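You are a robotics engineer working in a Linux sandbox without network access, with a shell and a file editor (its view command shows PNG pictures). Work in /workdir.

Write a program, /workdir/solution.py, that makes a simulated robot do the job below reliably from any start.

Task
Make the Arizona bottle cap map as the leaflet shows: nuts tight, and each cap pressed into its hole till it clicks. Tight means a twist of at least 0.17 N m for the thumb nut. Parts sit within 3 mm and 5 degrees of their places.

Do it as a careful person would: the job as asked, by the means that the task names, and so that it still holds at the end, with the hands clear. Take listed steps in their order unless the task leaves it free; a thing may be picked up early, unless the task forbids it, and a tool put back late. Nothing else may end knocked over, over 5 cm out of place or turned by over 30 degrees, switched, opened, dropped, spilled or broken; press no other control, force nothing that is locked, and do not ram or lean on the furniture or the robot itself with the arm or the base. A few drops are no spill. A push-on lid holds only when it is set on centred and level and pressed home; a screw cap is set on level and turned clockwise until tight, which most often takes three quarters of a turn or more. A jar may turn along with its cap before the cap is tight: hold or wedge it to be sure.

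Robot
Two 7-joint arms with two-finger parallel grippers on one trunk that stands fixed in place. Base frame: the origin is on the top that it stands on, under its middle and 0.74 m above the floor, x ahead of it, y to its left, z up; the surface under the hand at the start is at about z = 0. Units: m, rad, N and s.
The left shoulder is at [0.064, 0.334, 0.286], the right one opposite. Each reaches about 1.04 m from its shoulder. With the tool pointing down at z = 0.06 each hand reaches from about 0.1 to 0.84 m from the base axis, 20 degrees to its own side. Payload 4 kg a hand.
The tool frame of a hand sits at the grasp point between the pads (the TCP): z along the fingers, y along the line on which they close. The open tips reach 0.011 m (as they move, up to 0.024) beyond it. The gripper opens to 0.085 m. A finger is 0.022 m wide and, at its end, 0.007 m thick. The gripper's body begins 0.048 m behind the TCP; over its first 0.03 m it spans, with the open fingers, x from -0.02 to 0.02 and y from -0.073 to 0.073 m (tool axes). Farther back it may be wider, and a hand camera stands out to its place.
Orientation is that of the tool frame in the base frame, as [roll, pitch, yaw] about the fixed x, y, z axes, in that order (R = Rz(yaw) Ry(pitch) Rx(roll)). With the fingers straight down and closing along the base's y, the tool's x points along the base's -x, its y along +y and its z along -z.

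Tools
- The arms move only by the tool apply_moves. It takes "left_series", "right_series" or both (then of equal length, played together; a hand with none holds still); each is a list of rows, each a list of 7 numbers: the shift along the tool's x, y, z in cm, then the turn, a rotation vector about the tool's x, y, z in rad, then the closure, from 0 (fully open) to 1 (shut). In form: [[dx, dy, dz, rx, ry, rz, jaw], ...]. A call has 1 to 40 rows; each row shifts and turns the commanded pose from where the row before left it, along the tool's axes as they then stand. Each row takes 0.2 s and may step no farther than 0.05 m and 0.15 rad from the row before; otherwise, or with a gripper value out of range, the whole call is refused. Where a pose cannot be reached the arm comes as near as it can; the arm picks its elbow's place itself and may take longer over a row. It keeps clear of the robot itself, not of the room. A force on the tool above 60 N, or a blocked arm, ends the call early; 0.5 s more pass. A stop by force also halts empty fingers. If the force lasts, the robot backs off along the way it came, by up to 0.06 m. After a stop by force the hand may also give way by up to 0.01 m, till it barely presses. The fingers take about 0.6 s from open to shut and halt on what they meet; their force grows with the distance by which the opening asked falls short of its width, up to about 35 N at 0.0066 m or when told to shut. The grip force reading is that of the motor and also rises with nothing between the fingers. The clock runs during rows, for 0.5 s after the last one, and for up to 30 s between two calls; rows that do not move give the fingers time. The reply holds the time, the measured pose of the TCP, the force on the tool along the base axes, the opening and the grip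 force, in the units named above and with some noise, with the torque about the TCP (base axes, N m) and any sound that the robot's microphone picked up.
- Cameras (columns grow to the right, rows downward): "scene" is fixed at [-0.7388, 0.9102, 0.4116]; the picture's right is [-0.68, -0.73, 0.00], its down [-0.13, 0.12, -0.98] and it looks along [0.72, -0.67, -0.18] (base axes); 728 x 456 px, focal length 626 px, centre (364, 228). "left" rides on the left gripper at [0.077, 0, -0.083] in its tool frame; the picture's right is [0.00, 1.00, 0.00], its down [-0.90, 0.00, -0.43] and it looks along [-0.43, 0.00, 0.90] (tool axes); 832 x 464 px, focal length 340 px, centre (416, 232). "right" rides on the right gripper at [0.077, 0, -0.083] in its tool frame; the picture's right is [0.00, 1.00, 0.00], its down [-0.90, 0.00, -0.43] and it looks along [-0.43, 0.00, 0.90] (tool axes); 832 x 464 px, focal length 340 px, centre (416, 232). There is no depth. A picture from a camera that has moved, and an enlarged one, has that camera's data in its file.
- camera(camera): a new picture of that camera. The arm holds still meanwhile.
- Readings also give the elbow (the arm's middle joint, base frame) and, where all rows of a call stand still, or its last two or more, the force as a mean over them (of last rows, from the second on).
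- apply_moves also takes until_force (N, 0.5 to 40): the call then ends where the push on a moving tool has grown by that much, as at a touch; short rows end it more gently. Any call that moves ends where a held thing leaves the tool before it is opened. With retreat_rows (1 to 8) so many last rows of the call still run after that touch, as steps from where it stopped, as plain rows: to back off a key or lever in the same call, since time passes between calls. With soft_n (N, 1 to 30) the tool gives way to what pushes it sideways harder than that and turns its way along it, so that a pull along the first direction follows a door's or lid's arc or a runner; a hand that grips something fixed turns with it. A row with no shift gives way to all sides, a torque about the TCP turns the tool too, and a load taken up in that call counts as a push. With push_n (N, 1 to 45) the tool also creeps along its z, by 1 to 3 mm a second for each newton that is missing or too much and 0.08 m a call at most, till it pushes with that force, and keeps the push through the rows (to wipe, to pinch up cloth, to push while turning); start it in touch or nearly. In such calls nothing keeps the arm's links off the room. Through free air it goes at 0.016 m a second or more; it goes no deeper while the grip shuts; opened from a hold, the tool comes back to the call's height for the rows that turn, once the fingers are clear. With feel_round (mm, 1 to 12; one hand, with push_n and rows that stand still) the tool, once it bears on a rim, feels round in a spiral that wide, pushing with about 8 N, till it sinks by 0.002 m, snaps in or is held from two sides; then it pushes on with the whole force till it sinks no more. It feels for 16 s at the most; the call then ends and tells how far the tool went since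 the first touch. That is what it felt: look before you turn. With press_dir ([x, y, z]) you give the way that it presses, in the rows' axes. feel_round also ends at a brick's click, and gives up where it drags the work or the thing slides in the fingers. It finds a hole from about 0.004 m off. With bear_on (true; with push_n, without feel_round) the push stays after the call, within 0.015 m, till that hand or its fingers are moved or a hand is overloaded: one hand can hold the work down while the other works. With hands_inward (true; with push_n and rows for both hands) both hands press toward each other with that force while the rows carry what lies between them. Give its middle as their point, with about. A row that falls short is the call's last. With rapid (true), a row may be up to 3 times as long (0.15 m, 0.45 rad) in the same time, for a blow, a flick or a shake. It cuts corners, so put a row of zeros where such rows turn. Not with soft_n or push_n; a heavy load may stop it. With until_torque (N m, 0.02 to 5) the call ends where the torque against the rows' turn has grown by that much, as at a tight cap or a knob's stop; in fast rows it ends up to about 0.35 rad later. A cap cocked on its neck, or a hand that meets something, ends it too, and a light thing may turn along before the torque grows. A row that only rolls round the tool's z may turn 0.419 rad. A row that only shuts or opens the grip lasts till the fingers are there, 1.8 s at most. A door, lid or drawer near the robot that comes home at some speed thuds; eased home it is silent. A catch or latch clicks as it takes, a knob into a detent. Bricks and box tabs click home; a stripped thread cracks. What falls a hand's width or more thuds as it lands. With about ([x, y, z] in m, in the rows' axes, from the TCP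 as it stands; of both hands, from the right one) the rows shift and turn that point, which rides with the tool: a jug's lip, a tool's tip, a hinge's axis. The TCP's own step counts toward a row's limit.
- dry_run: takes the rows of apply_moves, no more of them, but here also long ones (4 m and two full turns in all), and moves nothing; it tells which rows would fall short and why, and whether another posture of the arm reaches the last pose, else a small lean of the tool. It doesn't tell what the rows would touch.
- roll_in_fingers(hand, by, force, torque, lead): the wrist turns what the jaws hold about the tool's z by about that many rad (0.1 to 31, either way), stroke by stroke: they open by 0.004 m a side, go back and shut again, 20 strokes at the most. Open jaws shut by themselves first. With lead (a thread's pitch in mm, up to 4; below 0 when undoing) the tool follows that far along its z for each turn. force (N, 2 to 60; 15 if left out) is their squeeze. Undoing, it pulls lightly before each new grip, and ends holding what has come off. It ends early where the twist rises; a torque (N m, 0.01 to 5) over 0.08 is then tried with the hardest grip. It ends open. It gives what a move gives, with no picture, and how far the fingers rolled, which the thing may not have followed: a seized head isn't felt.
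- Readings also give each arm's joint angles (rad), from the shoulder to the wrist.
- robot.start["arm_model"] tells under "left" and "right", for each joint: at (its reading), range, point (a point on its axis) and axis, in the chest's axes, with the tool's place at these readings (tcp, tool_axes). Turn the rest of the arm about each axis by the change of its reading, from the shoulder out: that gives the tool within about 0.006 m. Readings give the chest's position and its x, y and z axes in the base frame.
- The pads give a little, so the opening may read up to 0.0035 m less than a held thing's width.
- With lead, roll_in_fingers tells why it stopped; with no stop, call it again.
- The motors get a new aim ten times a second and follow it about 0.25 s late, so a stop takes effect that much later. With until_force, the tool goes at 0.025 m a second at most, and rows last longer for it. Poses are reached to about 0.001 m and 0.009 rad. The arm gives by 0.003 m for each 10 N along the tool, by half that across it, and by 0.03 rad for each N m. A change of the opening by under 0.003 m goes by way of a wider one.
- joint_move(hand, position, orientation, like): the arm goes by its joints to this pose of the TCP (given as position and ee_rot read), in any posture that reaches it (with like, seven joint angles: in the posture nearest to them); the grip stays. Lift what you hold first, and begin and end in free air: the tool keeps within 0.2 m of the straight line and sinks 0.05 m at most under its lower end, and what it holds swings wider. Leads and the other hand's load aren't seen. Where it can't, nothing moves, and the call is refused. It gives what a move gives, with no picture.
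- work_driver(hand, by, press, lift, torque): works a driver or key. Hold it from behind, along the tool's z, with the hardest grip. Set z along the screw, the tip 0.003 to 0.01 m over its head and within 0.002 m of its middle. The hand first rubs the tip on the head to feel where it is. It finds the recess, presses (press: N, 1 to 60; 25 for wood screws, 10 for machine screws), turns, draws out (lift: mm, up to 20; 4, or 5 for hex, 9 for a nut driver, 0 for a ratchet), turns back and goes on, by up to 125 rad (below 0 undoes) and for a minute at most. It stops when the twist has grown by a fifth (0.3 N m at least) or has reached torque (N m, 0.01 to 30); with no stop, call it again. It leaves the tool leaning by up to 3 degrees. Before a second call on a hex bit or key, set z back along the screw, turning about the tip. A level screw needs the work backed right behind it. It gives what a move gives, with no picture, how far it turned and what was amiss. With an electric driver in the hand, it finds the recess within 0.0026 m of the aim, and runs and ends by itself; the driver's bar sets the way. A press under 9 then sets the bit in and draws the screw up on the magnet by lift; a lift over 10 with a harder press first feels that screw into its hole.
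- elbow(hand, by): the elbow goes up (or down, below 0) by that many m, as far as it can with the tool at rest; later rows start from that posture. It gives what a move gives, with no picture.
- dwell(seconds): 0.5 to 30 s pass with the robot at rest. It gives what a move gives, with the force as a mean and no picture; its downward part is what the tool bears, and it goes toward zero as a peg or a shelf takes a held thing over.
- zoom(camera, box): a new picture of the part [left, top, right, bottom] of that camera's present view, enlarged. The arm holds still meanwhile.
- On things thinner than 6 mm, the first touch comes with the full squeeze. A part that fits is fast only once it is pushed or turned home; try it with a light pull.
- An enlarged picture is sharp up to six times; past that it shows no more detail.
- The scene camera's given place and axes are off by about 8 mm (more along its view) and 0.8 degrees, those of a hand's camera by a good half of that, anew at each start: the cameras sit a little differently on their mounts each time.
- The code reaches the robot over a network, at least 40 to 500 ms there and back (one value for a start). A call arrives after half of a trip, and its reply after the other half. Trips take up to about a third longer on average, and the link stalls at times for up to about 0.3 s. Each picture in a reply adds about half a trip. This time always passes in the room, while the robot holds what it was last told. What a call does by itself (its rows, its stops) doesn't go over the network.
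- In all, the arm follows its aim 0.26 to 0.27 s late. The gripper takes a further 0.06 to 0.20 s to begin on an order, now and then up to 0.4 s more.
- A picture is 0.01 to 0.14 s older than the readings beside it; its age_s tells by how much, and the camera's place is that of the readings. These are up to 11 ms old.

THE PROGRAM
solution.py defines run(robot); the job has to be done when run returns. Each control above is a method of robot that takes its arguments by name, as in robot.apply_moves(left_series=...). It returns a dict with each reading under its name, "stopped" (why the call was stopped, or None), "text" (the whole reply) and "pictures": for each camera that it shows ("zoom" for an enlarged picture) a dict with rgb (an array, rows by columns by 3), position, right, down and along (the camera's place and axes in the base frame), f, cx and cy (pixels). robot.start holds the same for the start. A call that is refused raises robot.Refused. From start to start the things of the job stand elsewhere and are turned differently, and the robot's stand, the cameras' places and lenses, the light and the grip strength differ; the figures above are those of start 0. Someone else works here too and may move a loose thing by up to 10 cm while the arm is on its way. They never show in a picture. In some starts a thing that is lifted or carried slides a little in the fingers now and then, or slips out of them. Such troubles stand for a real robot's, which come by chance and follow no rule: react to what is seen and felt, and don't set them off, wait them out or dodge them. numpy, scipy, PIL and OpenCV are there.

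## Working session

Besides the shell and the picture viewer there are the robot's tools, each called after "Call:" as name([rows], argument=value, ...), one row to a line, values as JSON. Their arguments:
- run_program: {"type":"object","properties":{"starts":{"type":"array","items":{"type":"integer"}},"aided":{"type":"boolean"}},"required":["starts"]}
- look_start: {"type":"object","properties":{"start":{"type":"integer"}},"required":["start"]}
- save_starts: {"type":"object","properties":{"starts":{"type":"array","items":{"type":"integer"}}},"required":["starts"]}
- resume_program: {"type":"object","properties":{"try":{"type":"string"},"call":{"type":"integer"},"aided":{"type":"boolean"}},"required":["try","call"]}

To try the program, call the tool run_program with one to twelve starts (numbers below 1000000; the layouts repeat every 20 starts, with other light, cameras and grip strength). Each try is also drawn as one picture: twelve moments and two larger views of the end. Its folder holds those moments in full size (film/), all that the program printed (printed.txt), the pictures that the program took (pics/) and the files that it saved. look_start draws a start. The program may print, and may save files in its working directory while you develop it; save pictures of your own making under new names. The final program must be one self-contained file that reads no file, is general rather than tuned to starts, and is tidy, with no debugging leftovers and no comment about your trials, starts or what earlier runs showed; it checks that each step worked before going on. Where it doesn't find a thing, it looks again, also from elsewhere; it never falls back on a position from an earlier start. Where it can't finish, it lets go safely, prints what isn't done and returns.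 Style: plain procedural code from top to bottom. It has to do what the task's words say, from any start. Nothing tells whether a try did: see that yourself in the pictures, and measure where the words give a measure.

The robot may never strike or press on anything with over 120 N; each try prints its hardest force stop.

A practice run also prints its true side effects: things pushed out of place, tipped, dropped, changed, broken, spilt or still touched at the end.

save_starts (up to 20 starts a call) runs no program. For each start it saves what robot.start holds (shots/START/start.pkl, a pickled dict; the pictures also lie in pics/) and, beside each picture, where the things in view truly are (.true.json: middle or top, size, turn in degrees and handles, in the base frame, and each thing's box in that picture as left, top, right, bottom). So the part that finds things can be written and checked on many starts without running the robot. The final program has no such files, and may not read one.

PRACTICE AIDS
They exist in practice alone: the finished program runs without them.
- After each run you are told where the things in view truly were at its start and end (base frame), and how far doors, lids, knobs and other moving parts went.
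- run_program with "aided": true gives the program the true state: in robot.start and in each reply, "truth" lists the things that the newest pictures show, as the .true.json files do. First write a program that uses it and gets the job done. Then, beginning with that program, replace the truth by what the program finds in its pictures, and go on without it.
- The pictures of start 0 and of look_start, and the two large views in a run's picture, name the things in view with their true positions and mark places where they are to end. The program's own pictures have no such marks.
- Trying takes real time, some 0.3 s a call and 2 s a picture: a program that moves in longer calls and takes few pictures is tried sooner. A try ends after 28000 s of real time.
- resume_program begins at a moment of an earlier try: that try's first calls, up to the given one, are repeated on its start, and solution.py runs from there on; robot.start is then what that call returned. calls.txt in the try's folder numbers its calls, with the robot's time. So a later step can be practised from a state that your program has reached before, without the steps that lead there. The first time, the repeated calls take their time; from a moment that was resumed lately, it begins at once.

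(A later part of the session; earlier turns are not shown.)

View /workdir/v/a.png

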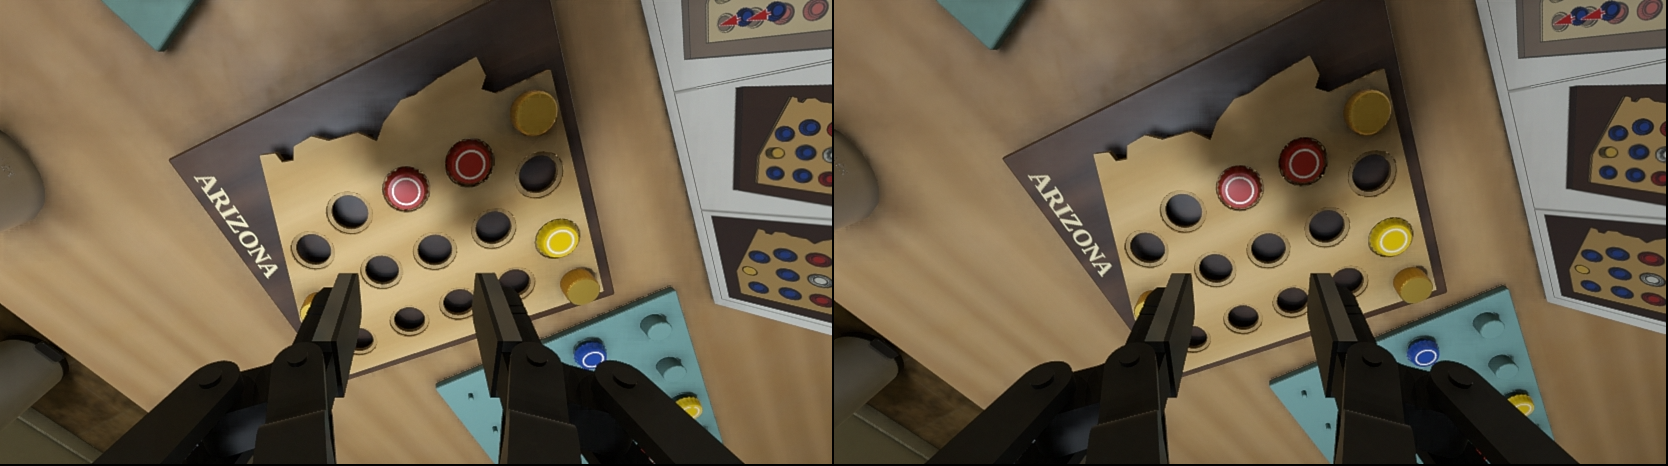

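```bash
cd /workdir && ls src && wc -l src/* && cat mk.sh && cat src/m_steps.py
```

```text
a_head.py
b_kin.py
c_move.py
d_cam.py
e_edges.py
e_fit.py
f_calib.py
g_room.py
h_parts.py
i_boards.py
j_stock.py
k_plan.py
l_hold.py
m_steps.py
y_begin.py
z_main.py
   90 src/a_head.py
  202 src/b_kin.py
  145 src/c_move.py
  137 src/d_cam.py
  102 src/e_edges.py
   89 src/e_fit.py
   64 src/f_calib.py
   44 src/g_room.py
  143 src/h_parts.py
  139 src/i_boards.py
  124 src/j_stock.py
  188 src/k_plan.py
  137 src/l_hold.py
  201 src/m_steps.py
   17 src/y_begin.py
   43 src/z_main.py
 1865 total
#!/bin/bash
cd /workdir; cat src/[a-y]_*.py "${@:-src/z_main.py}" > solution.py; python3 -m py_compile solution.py
# ---------------------------------------------------------------- the steps of the leaflet

def mark_fitted(name, place):
    world["fitted"].append((name, place))
    set_map(world["map"])


def find_stud(hand, place):
    """Shift the map by where a close picture shows one of its studs."""
    top = placed(world["map"], STUDS[place], STUD_TOP)
    centre, _, score = fit_outline([snap(hand, top - 0.005 * UP, 0.04)], lambda eye: bare_stud(eye, place), top, np.eye(3),
                                   np.array([0.003, 0.003, 1e-6, 1e-6, 1e-6, 1e-6]), (0.003, 0.0015, 0.0008, 0.0005))
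    if score < 0.2:
        raise Trouble("a stud is not where it was")
    set_map(world["map"] + [*(centre - top)[:2], 0])


def follow_map(hand):
    """Correct the map's pose by the cutout's holes in the hand's picture."""
    pose, score = fit_board([snap(hand)], cutout_outline, world["map"], MAP_TOP)
    if score < 0.2:
        raise Trouble("the map is not where it was")
    set_map(pose)


def seen_on_seat(hand, name, place):
    """The part as a close picture shows it on its seat, or None."""
    seat = seat_of(name, place)
    view = snap(hand, seat, 0.06)
    part = fit_part([view], kind_of(name), seat, UP)
    return part if part["score"] > 0.25 and name_by_tone(part["kind"], tone_of(view, part)) == name else None


def fit_spacer(name, place):
    hand = fetch(name, seat_of(name, place))
    go_above(plan_put(hand, name, seat_of(name, place)))
    find_stud(hand, place)
    if lower(seat_of(name, place), 0.034, 5, 0.2) > 0.003:
        raise Trouble("the spacer does not slide down its stud")
    let_go(hand, 0.028, 0.05)
    if not seen_on_seat(hand, name, place):
        world["lost at"].append(seat_of(name, place))
        raise Trouble("the spacer is not on its stud")
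    mark_fitted(name, place)


def plan_cutout():
    """A hand, and two holes for its fingers, that serve both where the cutout lies and on the map."""
    centre, turn = world["cutout"]
    plans = []
    for hand in HANDS:
        for first, second in [pair[::order] for pair in HOLE_PAIRS for order in (1, -1)]:
            line = HOLES[second] - HOLES[first]
            apart, tool = np.linalg.norm(line), tool_axes(np.arctan2(line[1], line[0]) + np.pi / 2)
            tcp = np.append(HOLES[first] + line / 2, tip_reach(apart - 0.0094))
            at = centre + turn @ tcp
            take = cheapest(hand, np.array([[*at[:2], max(at[2], support(at) + tcp[2]) + 0.004]]), (turn @ tool)[None], apart - 0.0094, apart - 0.0094)
            put = cheapest(hand, placed(world["map"], tcp[None, :2], STUD_TOP + tcp[2]), (about_z(world["map"][2]) @ tool)[None], apart, apart)
            plans.append(dict(take, cost=take["cost"] + put["cost"] + 0.3 * (apart < 0.05), grip=(tcp, tool), put=put))
    best = min(plans, key=lambda plan: plan["cost"])
    if np.isinf(best["cost"]):
        raise Trouble("no hand can carry the cutout to the plaque")
    return best


def take_cutout(plan):
    """Put the fingers through two holes, pinch the wood between them and lift the cutout."""
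    hand, opening = plan["hand"], plan["opening"]
    go_above(plan)
    centre, turn, score = fit_cutout(snap(hand), *world["cutout"], (0.004, 0.002, 0.001))
    if score < 0.3:
        raise Trouble("the cutout is not where it was")
    tcp, tool = centre + turn @ plan["grip"][0], turn @ plan["grip"][1]
    settle(hand, tcp - 0.007 * tool[:, 2], tool)
    slide(hand, tcp + 0.0062 * tool[:, 2], tool, step=0.001, until_force=3)
    if (pose_of(hand)[0] - tcp) @ tool[:, 2] < 0.004:
        raise Trouble("the fingers do not go into the cutout's holes")
    set_jaws(hand, opening - 0.004)
    slide(hand, tcp + 0.011 * tool[:, 2], tool, step=0.001, until_force=3)
    set_jaws(hand, 0.0)
    if abs(reading(hand, "gripper_width") - (opening - 0.0075)) > 0.005:
        let_go(hand, opening)
        raise Trouble("the fingers do not hold the cutout")
    hold(hand, "cutout", centre, turn, [(x, y, 0, 0.016) for x in np.linspace(-0.085, 0.085, 7) for y in np.linspace(-0.104, 0.104, 8)])
    slide(hand, np.array([*tcp[:2], max(centre[2] + 0.045, 0.095) + plan["grip"][0][2]]), about_z(flat_pose(centre, turn)[2]) @ plan["grip"][1], step=0.008)
    del world["blocks"]["cutout"]


def lower_cutout(pose, top, height):
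    """Lower the held cutout level to a pose, and tell how far above it stopped."""
    held = world["held"]
    hand = held["hand"]
    for look in (True, False):
        tool = about_z(pose[2]) @ held["turn"].T
        tcp = np.append(pose[:2], top) - tool @ held["centre"]
        settle(hand, tcp + height * UP, tool)
        if look:
            centre, turn, score = fit_cutout(in_tool_frame(snap(hand)), held["centre"], held["turn"], (0.004, 0.002, 0.001))
            held.update({"centre": centre, "turn": turn} if score > 0.3 else {})
    slide(hand, tcp - 0.004 * UP, tool, step=0.001, until_force=6)
    return pose_of(hand)[0][2] - tcp[2]


def fit_cutout_on_studs(name, place):
    locate_map()
    locate_cutout()
    plan = plan_cutout()
    hand = plan["hand"]
    try:
        take_cutout(plan)
        travel(hand, plan["put"]["above"])
        if lower_cutout(world["map"], MAP_TOP, 0.025) > 0.003:
            lift(hand, HOVER - 0.015)
            travel(hand, plan["above"])
            pose = world["blocks"]["rest"][0]
            lower_cutout(pose, CUTOUT_TOP_ON_REST, 0.025)
            let_go(hand, plan["opening"] - 0.001)
            set_cutout(np.append(pose[:2], CUTOUT_TOP_ON_REST), about_z(pose[2]))
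            raise Trouble("the cutout does not go onto the studs")
    finally:
        if world["lost at"] and "cutout" not in world["blocks"]:
            set_cutout(np.append(world["lost at"].pop()[:2], STUD_TOP), world["cutout"][1])
    let_go(hand, plan["opening"] - 0.001, 0.09)
    centre, turn, score = fit_cutout(snap(hand), np.append(world["map"][:2], MAP_TOP), about_z(world["map"][2]), (0.004, 0.002, 0.001))
    set_cutout(centre, turn)
    if score < 0.3 or abs(centre[2] - MAP_TOP) > 0.003 or turn[2, 2] < 0.999:
        raise Trouble("the cutout does not lie flat on the spacers")
    mark_fitted(name, place)


def roll(hand, angle, step, **options):
    """Roll the tool clockwise about its z, following the thread down as it does."""
    count = int(abs(angle) / step) + 1
    return play(hand, [[0, 0, max(angle, 0) / count * THREAD_PITCH / (2 * np.pi), 0, 0, angle / count]] * count, **options)


def screw_down(hand, stroke):
    """Run the nut in the fingers down its stud stroke by stroke, then tighten it. Tells whether it got tight."""
    width, (_, start) = 2 * SIZE["nut"][0], pose_of(hand)
    squeeze, seated = width - 0.003, False
    for _ in range(int(75 / stroke)):
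        set_jaws(hand, 0.0 if seated else squeeze)
        if reading(hand, "gripper_width") < width - 0.0022:
            return False
        stopped = roll(hand, 0.8 if seated else stroke, 0.025 if seated else 0.3, until_torque=TIGHT if seated else 0.12)["stopped"]
        set_jaws(hand, width + 0.009)
        if stopped and seated:
            return True
        seated = bool(stopped)
        rolled = Rotation.from_matrix(start.T @ pose_of(hand)[1]).as_rotvec()[2]
        roll(hand, -stroke / 2 - wrap(rolled - stroke / 2), 0.41)
    return False


def touch(hand, point, force):
    """Press the shut finger tips down on a point, and tell the height at which they meet that force."""
    tool = pose_of(hand)[1]
    tool, tcp = tool_axes(np.arctan2(tool[1, 0], tool[0, 0])), point + tip_reach(0) * UP
    set_jaws(hand, 0.0)
    settle(hand, tcp + 0.008 * UP, tool)
    slide(hand, tcp - (0.003 + 0.0004 * force) * UP, tool, step=0.001, until_force=force)
    return pose_of(hand)[0][2] - tip_reach(0)


def fit_nut(name, place):
    hand = fetch(name, seat_of(name, place))
    above, stroke = plan_roll(hand, seat_of(name, place))
    travel(hand, above)
    follow_map(hand)
    find_stud(hand, place)
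    if lower(seat_of(name, place), 0.017, 4, 0.1) > 0.0078:
        raise Trouble("the nut does not go onto its stud")
    world["held"] = None
    tight = screw_down(hand, stroke)
    let_go(hand, 0.036, 0.05)
    follow_map(hand)
    top = seat_of(name, place) + SIZE[name][1] / 2 * UP
    if not tight or touch(hand, top, 3) > top[2] + 0.0015:
        world["lost at"].append(top)
        raise Trouble("the nut is not screwed down")
    lift(hand, 0.05)
    mark_fitted(name, place)


def fit_cap(name, place):
    hand = fetch(name, seat_of(name, place))
    go_above(plan_put(hand, "cap", seat_of(name, place)))
    follow_map(hand)
    world["clicked"] = False
    lower(seat_of(name, place), 0.018, 2, 0.3)
    let_go(hand, 0.038, 0.035)
    cap = seen_on_seat(hand, name, place)
    if cap:
        touch(hand, seat_of(name, place) + SIZE["cap"][1] / 2 * UP, 18)
        lift(hand, 0.05)
    if not world["clicked"]:
        world["lost at"].append(seat_of(name, place))
        raise Trouble("the cap has not clicked into its hole")
    mark_fitted(name, place)
```

```bash
cd /workdir && cat src/a_head.py src/k_plan.py src/l_hold.py
```

```text
"""Assemble the Arizona bottle cap map: spacers, cutout, thumb nuts, then the caps."""
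from collections import Counter

import cv2
import numpy as np
from scipy.optimize import least_squares
from scipy.spatial.transform import Rotation

HANDS = ("right", "left")
UP = np.array([0.0, 0.0, 1.0])

# The hand.
FULL_OPEN = 0.085
LENS = np.array([0.077, 0.0, -0.083])
LENS_TILT = 0.445
LENS_AXES = np.array([[0, 1, 0], [-np.cos(LENS_TILT), 0, -np.sin(LENS_TILT)], [-np.sin(LENS_TILT), 0, np.cos(LENS_TILT)]])
WRIST_LENGTH = 0.31
REST = {"right": np.array([0.0, -0.6, 0.0, 1.45, 0.0, 1.8, 1.57]),
        "left": np.array([-0.25, -0.6, 0.0, 1.45, 0.0, 1.8, 1.57])}
OVERVIEW = (("left", (0.33, 0.24, 0.43), 200), ("left", (0.40, 0.10, 0.45), -10), ("left", (0.22, -0.10, 0.43), -110),
            ("right", (0.43, -0.24, 0.43), 10), ("right", (0.34, -0.22, 0.43), 170))

# The kit. Places on the map are (east, north) from the middle of the cutout.
SIZE = {"spacer": (0.009, 0.012), "nut": (0.0125, 0.015), "cap": (0.0155, 0.0063)}
RING_RADIUS = 0.0093
PROFILES = {"spacer": ((3.8, -6), (8.5, -6), (9, -5.5), (9, 5.5), (8.5, 6), (3.8, 6)),
            "nut": ((3.5, -7.5), (11.5, -7.5), (12.4, -6.5), (12.4, 6.5), (11.5, 7.5)),
            "cap": ((13, -3.1), (15.5, -3.1), (13.4, 2.3), (12.6, 3.1), (9.9, 3.1), (8.75, 3.1))}
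PLAQUE_HALF = np.array([0.125, 0.140])
PLAQUE_TOP = 0.020
STUD_TOP = 0.047
TRAY_HALF = np.array([0.123, 0.150])
TRAY_TOP = 0.010
PEG_TOP = 0.0181
PEG_RADIUS = 0.012
CAP_TOP_ON_PEG = 0.0243
CUTOUT_HALF = np.array([0.101, 0.120])
CUTOUT_THICKNESS = 0.006
CUTOUT_TOP_ON_REST = 0.044
MAP_TOP = PLAQUE_TOP + SIZE["spacer"][1] + CUTOUT_THICKNESS
STUDS = np.array([(-56.1, 101.0), (82.8, 101.0), (21.9, -96.0)]) / 1000
HOLES = np.array([(-13.05, 96.6), (39.8, 96.7), (-40.05, 55.8), (13.4, 55.85), (66.8, 55.85),
                  (-40.0, 8.95), (13.4, 9.0), (66.85, 9.05), (-40.1, -35.9), (13.35, -35.9),
                  (66.85, -35.9), (-24.1, -75.9), (69.0, -86.0)]) / 1000
HOLE_RIMS = ((0.0165, 0.0), (0.0134, -0.0019))
MAP_ON_PLAQUE = np.array([-0.0015, 0.0056])
HOLE_COLOURS = ("yellow", "yellow", "red", "yellow", "red", "red", "white", "red",
                "blue", "blue", "blue", "blue", "blue")
OUTLINE = np.array([(-74.5, 120), (101, 120), (101, -120), (30.2, -120), (-101, -71), (-98.2, -61.2),
                    (-91, -59.7), (-89.1, -52), (-97.1, -47), (-98.1, -33.2), (-91.1, -24), (-88.1, -4.1),
                    (-78.4, 5.1), (-86.9, 13.9), (-95.1, 30.5), (-94.2, 38.7), (-97, 56.9), (-98.9, 81.2),
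                    (-86.9, 82.8), (-80.9, 78.4), (-74.5, 86)]) / 1000
LETTERING = ((-0.11, -0.13), (-0.012, -0.114))
SEAT_HEIGHT = {"spacer": 0.026, "nut": 0.0455, "cap": 0.039}
THREAD_PITCH = 0.001
TONES = {"nut": (0.85, 0.2), "white": (0.03, 0.02), "red": (0.2, 1.25), "yellow": (1.9, 0.18), "blue": (-0.6, -0.42)}
AREA = ((0.0, -0.6), (0.7, 0.7))
LEAFLET_HALF = 0.213
LEAFLET_HEIGHT = 0.265
LEAFLET_LEAN = 0.155
LEAFLET_DEPTH = 0.195

# How the parts are handled.
HOVER = 0.06
SIDES = np.arange(24) * np.pi / 12
LEANS = np.radians([0, -8, 8, -15, 15, -22, 22, -30, 30, 40, 50, 60])
TIPS_ABOVE_FOOT = {"spacer": 0.0025, "nut": 0.0045}
SKIRT_LEAN = 0.41
SKIRT_SQUEEZE = 0.0238
RIM_SQUEEZE = 0.027
RELAY_COST = 3.0
SURE_SCORE = {"spacer": 0.41, "nut": 0.44, "cap": 0.33}
LEAN_RANGE = np.radians([-40, 62])
HOLE_PAIRS = ((5, 6), (6, 9))
TIGHT = 0.27
CUTOUT = ("cutout", 0)
STEPS = ([("spacer", place) for place in range(3)] + [CUTOUT] + [("nut", place) for place in range(3)]
         + [(name, place) for place, name in enumerate(HOLE_COLOURS)])

world = {}


class Trouble(Exception):
    """A step went wrong, and may be tried again."""


class Missing(Trouble):
    """A part is nowhere to be found."""


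# ---------------------------------------------------------------- planning grips

def rate(hand, tcp, tool, opening, closed, but=None, hover=HOVER):
    """The cost of working at each tool pose, coming down from above, and the posture to come from."""
    cost = np.full(len(tcp), np.inf)
    above = np.zeros((len(tcp), 7))
    balls = np.vstack([finger_balls(width) for width in (opening, (opening + closed) / 2, closed)])
    fingers = np.minimum(finger_clearance(tcp, tool, balls, but), finger_clearance(tcp + hover * UP, tool, balls, but))
    for swing in (0.0, 0.5, -0.5):
        tried = np.flatnonzero((fingers > 0.0005) & (cost > 0.8))
        if not len(tried):
            break
        total, gaps = 0, np.inf
        for height in (0, hover):
            joints, awkward = postures(hand, tcp[tried] + height * UP, tool[tried], swing)
            gaps = np.minimum(gaps, clearance(hand, joints, opening, REST[other_hand(hand)]))
            total = total + awkward / 2
        total = np.where(gaps > 0.004, total + 50 * np.maximum(0, 0.025 - gaps), np.inf)
        better = total < cost[tried]
        cost[tried[better]], above[tried[better]] = total[better], joints[better]
    return cost + 400 * np.maximum(0, 0.002 - fingers), above


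def cheapest(hand, tcp, tool, opening, closed, extra=0.0, but=None, hover=HOVER):
    """The best of several tool poses for one hand."""
    cost, above = rate(hand, tcp, tool, opening, closed, but, hover)
    cost = cost + extra + 0.06 * np.abs(above - joints_of(hand)).max(1)
    i = cost.argmin()
    return {"cost": cost[i], "hand": hand, "tcp": tcp[i], "tool": tool[i], "above": above[i],
            "opening": opening, "index": i}


def corner_poses(kind, corner, side, lean, sign):
    """Tool poses that bring a lower corner of the pads, the back one for a positive sign, to a point."""
    tool = tool_axes(side, lean)
    return corner + 0.011 * sign[:, None] * tool[:, :, 0] - tip_reach(2 * SIZE[kind][0]) * tool[:, :, 2], tool


def sides_of(part):
    axis = part["axis"]
    return SIDES if abs(axis[2]) > 0.97 else np.arctan2(axis[1], axis[0]) + np.array([0, np.pi])


def grips(part, leans):
    """Tool poses that take a part across its round side, and a cap across its rim."""
    kind, middle = part["kind"], part["centre"]
    side, lean = (v.ravel() for v in np.meshgrid(sides_of(part), leans))
    inset = np.sign(lean) * np.interp(np.abs(lean), [0.17, 0.45, 0.8, 1.05], [0.010, 0.005, 0, -0.003])
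    if kind == "cap":
        middle, depth = middle - SIZE[kind][1] / 2 * part["axis"], np.interp(np.abs(lean), [0, 0.26], [0.0031, 0.0053])
    else:
        depth = min(half_height(kind, part["axis"]) - TIPS_ABOVE_FOOT[kind], 0.007)
    return corner_poses(kind, middle - np.outer(depth, UP) - inset[:, None] * heading(side), side, lean, np.sign(lean))


def skirt_grips(cap):
    """Tool poses that take a cap whose rim lies on something: only the corners of the pads hold on its sloping skirt."""
    side, sign = (v.ravel() for v in np.meshgrid(sides_of(cap), (1, -1)))
    corner = cap["centre"] - 0.002 * cap["axis"] - 0.001 * sign[:, None] * heading(side)
    return corner_poses("cap", corner, side, sign * SKIRT_LEAN - np.arcsin(heading(side) @ cap["axis"]), sign)


def upright_lean(kind, axis):
    """The lean of the tool at which a part stands upright, for its axis in the tool frame. A spacer has no wrong end."""
    ends = 2 if kind == "spacer" else 1
    return wrap(ends * (np.arctan2(axis[..., 0], -axis[..., 2]) - LEAN_RANGE.mean())) / ends + LEAN_RANGE.mean()


def plan_grip(hand, part, leans, onward, relay, whim=0.0):
    """The best grip on a part. onward is the cost of putting it on its seat at each lean, relay that of setting it down first."""
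    kind, width = part["kind"], 2 * SIZE[part["kind"]][0]
    tcp, tool = grips(part, leans)
    plain = len(tcp)
    if kind == "cap" and part["axis"][2] > 0.8 and len(leans) > 1:
        tcp, tool = (np.concatenate(both) for both in zip((tcp, tool), skirt_grips(part)))
    needed = upright_lean(kind, part["axis"] @ tool)
    off = np.abs(needed[:, None] - leans)
    direct = np.where(off.min(1) < 0.1, onward[off.argmin(1)], np.inf)
    indirect = relay + 2 * np.maximum(0, np.abs(needed - np.clip(needed, *LEAN_RANGE)) - 0.35)
    extra = (np.minimum(direct, indirect) + 0.8 * np.abs(np.arcsin(tool[:, 2, 0])) + 1.5 * (np.arange(len(tcp)) >= plain)
             + world["random"].uniform(0, whim, len(tcp)))
    plan = cheapest(hand, tcp, tool, width + 0.012, width, extra, part)
    return dict(plan, part=part, direct=(direct < indirect)[plan["index"]], skirt=plan["index"] >= plain)


def put_costs(hand, kind, seat, leans):
    """The cost of putting a part on its seat, for each lean of the tool. A nut is turned from straight above."""
    width = 2 * SIZE[kind][0]
    tcp, tool = grips({"kind": kind, "centre": seat + 0.01 * (kind == "cap") * UP, "axis": UP}, leans)
    costs = rate(hand, tcp, tool, width + 0.008, width)[0].reshape(len(leans), -1).min(1)
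    return np.where((leans == 0) | (kind != "nut"), costs + 0.15 * (not at_rest(other_hand(hand))), np.inf)


def held_lean():
    """The lean of the tool at which the held part stands upright."""
    lean = upright_lean(kind_of(world["held"]["name"]), world["held"]["turn"][:, 2])
    return lean if abs(lean) > 0.07 else 0.0


def lowest_finger(tool):
    """How far the fingers reach below the centre of the held part, for each of some tool axes."""
    held = world["held"]
    balls = finger_balls(2 * SIZE[kind_of(held["name"])][0])
    return -(carried(balls, -tool @ held["centre"], tool)[..., 2] - balls[:, 3]).min(1)


def plan_put(seat):
    """How to put the held part upright on its seat, or as near above it as the fingers allow."""
    held = world["held"]
    width, tool = 2 * SIZE[kind_of(held["name"])][0], tool_axes(SIDES, held_lean())
    short = np.maximum(0, support(seat) + 0.002 + lowest_finger(tool) - seat[2])
    plan = cheapest(held["hand"], seat + np.outer(short, UP) - tool @ held["centre"], tool, width + 0.008, width)
    if np.isinf(plan["cost"]):
        raise Trouble(f"the {held['name']} part cannot be put in its place with this grip")
    return plan


def plan_above(kind, seat, hands=HANDS):
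    """How to work on a part on its seat from straight above."""
    width = 2 * SIZE[kind][0]
    tcp = np.tile(seat + (tip_reach(width) + (0.002 if kind == "cap" else -0.002)) * UP, (len(SIDES), 1))
    plan = min((cheapest(hand, tcp, tool_axes(SIDES), width + 0.008, width) for hand in hands), key=lambda plan: plan["cost"])
    if np.isinf(plan["cost"]):
        raise Trouble(f"no hand can get above the {kind}'s place")
    return plan


def best_grip(name, seat, whim):
    """The plan for taking the next part: straight from above where that goes well, else with any lean."""
    parts = [part for part in world["loose"] if part["name"] == name]
    for leans in (LEANS[:1], LEANS):
        onward = {hand: put_costs(hand, kind_of(name), seat, leans) for hand in HANDS}
        relay = RELAY_COST + min(costs[0] for costs in onward.values())
        best = min((plan_grip(hand, part, leans, onward[hand], relay, whim) for part in parts for hand in HANDS), key=lambda plan: plan["cost"])
        if best["cost"] < RELAY_COST - 0.5:
            break
    return best


def free_spots(on_pegs):
    """Clear and level places at the height of their floor, or the empty pegs."""
    if on_pegs:
        return [np.append(at[:2], top) for at, _, top in world["posts"]["pegs"] if not is_taken(at, 0.025)]
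    spots = level_grid((0.14, -0.46), (0.52, world["map"][1] + 0.1), 0.015, 0).reshape(-1, 3)
    spots[:, 2] = support(spots)
    around = spots[:, None] + np.vstack([radius * heading(SIDES) for radius in (0.008, 0.016, 0.024, 0.032)]) + 0.005 * UP
    level = (support(around) == spots[:, 2:]).all(1) & (spots[:, 2] <= PLAQUE_TOP)
    return list(spots[level & (from_kit(around).min(1) > 0.004) & (from_room(spots) > 0.04)])


def plan_set_down(seat):
    """How to set the held part down as upright as may be, where it can be taken again for its seat."""
    held = world["held"]
    hand, kind, axis = held["hand"], kind_of(held["name"]), held["turn"][:, 2]
    needed, width = upright_lean(kind, axis), 2 * SIZE[kind][0]
    leans = np.clip(needed, *LEAN_RANGE) * (np.array([1, 0.8, 0.55]) if abs(needed) > 0.2 else np.ones(1))
    side, lean = (v.ravel() for v in np.meshgrid(SIDES, leans))
    tool = tool_axes(side, lean)
    feet = np.array([half_height(kind, turn @ axis) for turn in tool])
    onward = {name: put_costs(name, kind, seat, LEANS[:1]) for name in HANDS}
    plans = []
    for on_pegs in (True, False)[kind != "cap" or abs(needed - leans[0]) > 0.3:]:
        spots = sorted(free_spots(on_pegs), key=lambda spot: np.linalg.norm(spot[:2] - [0.33, seat[1] - 0.15]))
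        for spot in spots[::max(1, len(spots) // 20)]:
            tcp = spot + np.outer(feet if on_pegs else np.maximum(feet, 0.002 + lowest_finger(tool)), UP) - tool @ held["centre"]
            plan = cheapest(hand, tcp, tool, width + 0.01, width, 3 * np.maximum(0, np.abs(needed - lean) - 0.2))
            if np.isfinite(plan["cost"]):
                part = {"name": held["name"], "kind": kind, "centre": spot + half_height(kind, UP) * UP, "axis": UP}
                again = min(plan_grip(name, part, LEANS[:1], onward[name], 6)["cost"] for name in HANDS)
                away = np.linalg.norm(plan["tcp"] - pose_of(hand)[0])
                plans.append(dict(plan, part=part, cost=plan["cost"] + min(again, 6) + 2 * (not on_pegs) + 2 * away))
    if not plans:
        raise Trouble(f"there is no room to set the {held['name']} part down")
    return min(plans, key=lambda plan: plan["cost"])


def plan_roll(plan):
    """The posture above a nut from which the hand can roll clockwise the farthest, and that angle."""
    hand = plan["hand"]
    joints = np.tile(postures(hand, plan["tcp"][None], plan["tool"][None], plan["above"][2])[0], (55, 1))
    _, axes, _, tool = forward(hand, joints[0])
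    joints[:, 6] = np.linspace(-2.7, 2.7, 55) * np.sign(axes[0, 6] @ tool[0, :, 2])
    gaps = clearance(hand, joints, plan["opening"], REST[other_hand(hand)])
    _, first, last = max((min(gaps[first:last + 1].min(), 0.018) * 250 + 0.1 * (last - first) - 0.02 * abs(first + last - 54), first, last)
                         for first in range(55) for last in range(first + 8, min(first + 37, 55)))
    return np.append(plan["above"][:6], joints[first, 6]), 0.1 * (last - first)


# ---------------------------------------------------------------- taking and holding parts

def go_above(plan):
    make_room(plan["hand"])
    if not world["held"]:
        set_jaws(plan["hand"], plan["opening"])
    travel(plan["hand"], plan["above"])


def hold(hand, name, centre, turn, balls):
    """Note where a thing sits in the hand; balls (x, y, z, radius) cover it in its own frame."""
    tcp, tool = pose_of(hand)
    centre, turn = (centre - tcp) @ tool, tool.T @ turn
    world["held"] = {"hand": hand, "name": name, "centre": centre, "turn": turn,
                     "balls": [(*(centre + turn @ ball[:3]), ball[3]) for ball in np.array(balls, float)]}


def let_go(hand, opening, height=HOVER):
    world["held"] = None
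    set_jaws(hand, opening)
    lift(hand, height)


def forget(part):
    world["loose"] = [other for other in world["loose"] if other is not part]


def look_again(hand, part):
    """See a part anew from above it, and return it as it is now, or None where it has gone."""
    forget(part)
    seen = identify(snap(hand, part["centre"], 0.085), part["centre"], 0.022, [part["name"]], part)
    if seen and (seen["score"] > SURE_SCORE[part["kind"]] or is_same(seen, part)):
        world["loose"].append(seen)
        return seen
    return None


def pick(part, plan):
    """Go down around a part, grip it and lift it. Tells whether the hand has it."""
    hand, tcp, tool, kind = plan["hand"], plan["tcp"], plan["tool"], part["kind"]
    settle(hand, tcp + 0.022 * UP, tool)
    if slide(hand, tcp, tool, step=0.003, until_force=4)["stopped"] and pose_of(hand)[0][2] > tcp[2] + 0.002:
        lift(hand, HOVER - 0.01)
        return False
    settle(hand, tcp, tool)
    set_jaws(hand, SKIRT_SQUEEZE if plan["skirt"] else RIM_SQUEEZE if kind == "cap" else 0.0)
    if plan["skirt"]:
        lift(hand, 0.005, step=0.00025)
    least, most = (-0.0062, -0.003) if plan["skirt"] else (-0.0016 if kind == "cap" else -0.003, 0.0032)
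    if is_empty(hand) or not least < reading(hand, "gripper_width") - 2 * SIZE[kind][0] < most:
        let_go(hand, plan["opening"])
        return False
    forget(part)
    at, tool = pose_of(hand)
    across, centre = tool[:, 1], part["centre"] + 0.003 * plan["skirt"] * UP
    hold(hand, part["name"], centre + across * ((at - centre) @ across),
         with_axis(unit(part["axis"] - across * (part["axis"] @ across))), [(0, 0, 0, SIZE[kind][0] + 0.002)])
    try:
        lift(hand, 0.012, step=0.003)
    except Trouble:
        world["lost at"].pop()
        world["loose"].append(part)
        let_go(hand, plan["opening"], HOVER - 0.012)
        return False
    lift(hand, HOVER - 0.012)
    return True


def refit_held():
    """See how the part sits between the fingers, since it may have slid."""
    held = world["held"]
    tcp, tool = pose_of(held["hand"])
    view = in_tool_frame(snap(held["hand"], tcp + tool @ held["centre"], 0.055))
    outline, slack = part_outline(kind_of(held["name"])), np.array([0.001, 0.0004, 0.001, 0.02, 0.06, 1e-4])
    fits = []
    for sunk, tipped in ((0, 0), (0.004, 0), (0, 0.4), (0, -0.4), (0.004, 0.4), (0.004, -0.4)):
        centre, turn, score = fit_outline([view], outline, held["centre"] - sunk * UP @ tool,
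                                          Rotation.from_rotvec([0, tipped, 0]).as_matrix() @ held["turn"], slack, (0.003, 0.0015, 0.0008))
        fits.append((score - 0.04 * bool(sunk or tipped), centre, turn))
    score, centre, turn = max(fits, key=lambda fit: fit[0])
    if score > 0.25:
        held.update(centre=centre, turn=turn)


def set_down(seat):
    """Set the held part down so that it can be taken anew."""
    refit_held()
    plan = plan_set_down(seat)
    go_above(plan)
    settle(plan["hand"], plan["tcp"] + 0.014 * UP, plan["tool"])
    slide(plan["hand"], plan["tcp"] - 0.0015 * UP, plan["tool"], step=0.0015, until_force=3)
    world["loose"].append(plan["part"])
    let_go(plan["hand"], plan["opening"])


def fetch(name, seat):
    """Get a part into a hand that can put it on its seat, setting it down on the way where one grip cannot do both."""
    unseen = None
    for tries in range(16):
        find_missing(name)
        plan = best_grip(name, seat, 0.15 * tries)
        thought = plan["part"]
        if np.isinf(plan["cost"]):
            forget(thought)
            world["lost at"].append(thought["centre"])
            continue
        go_above(plan)
        part = look_again(plan["hand"], thought)
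        if part is None and unseen and is_same(thought, unseen):
            part = thought
            world["loose"].append(part)
        if part is None:
            unseen = thought
            world["lost at"].append(thought["centre"])
        elif is_same(part, thought) and pick(part, dict(plan, tcp=plan["tcp"] + part["centre"] - thought["centre"])):
            if plan["direct"]:
                return plan["hand"]
            set_down(seat)
    raise Trouble(f"no {name} part could be picked up")


def lower(seat, height, force, most_change):
    """Lower the held part upright from a height onto its seat, and tell how far above the seat it stopped."""
    held = world["held"]
    hand, (_, tool) = held["hand"], pose_of(held["hand"])
    side, lean = np.arctan2(tool[1, 0], tool[0, 0]), np.arcsin(tool[2, 0])
    settle(hand, seat + height * UP - tool @ held["centre"], tool)
    refit_held()
    if abs(held_lean() - lean) > most_change:
        raise Trouble(f"the {held['name']} part sits aslant in the fingers")
    tool = tool_axes(side, held_lean())
    tcp = seat - tool @ held["centre"]
    settle(hand, tcp + height * UP, tool)
    slide(hand, tcp - 0.003 * UP, tool, step=0.001, until_force=force)
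    return pose_of(hand)[0][2] - tcp[2]
```

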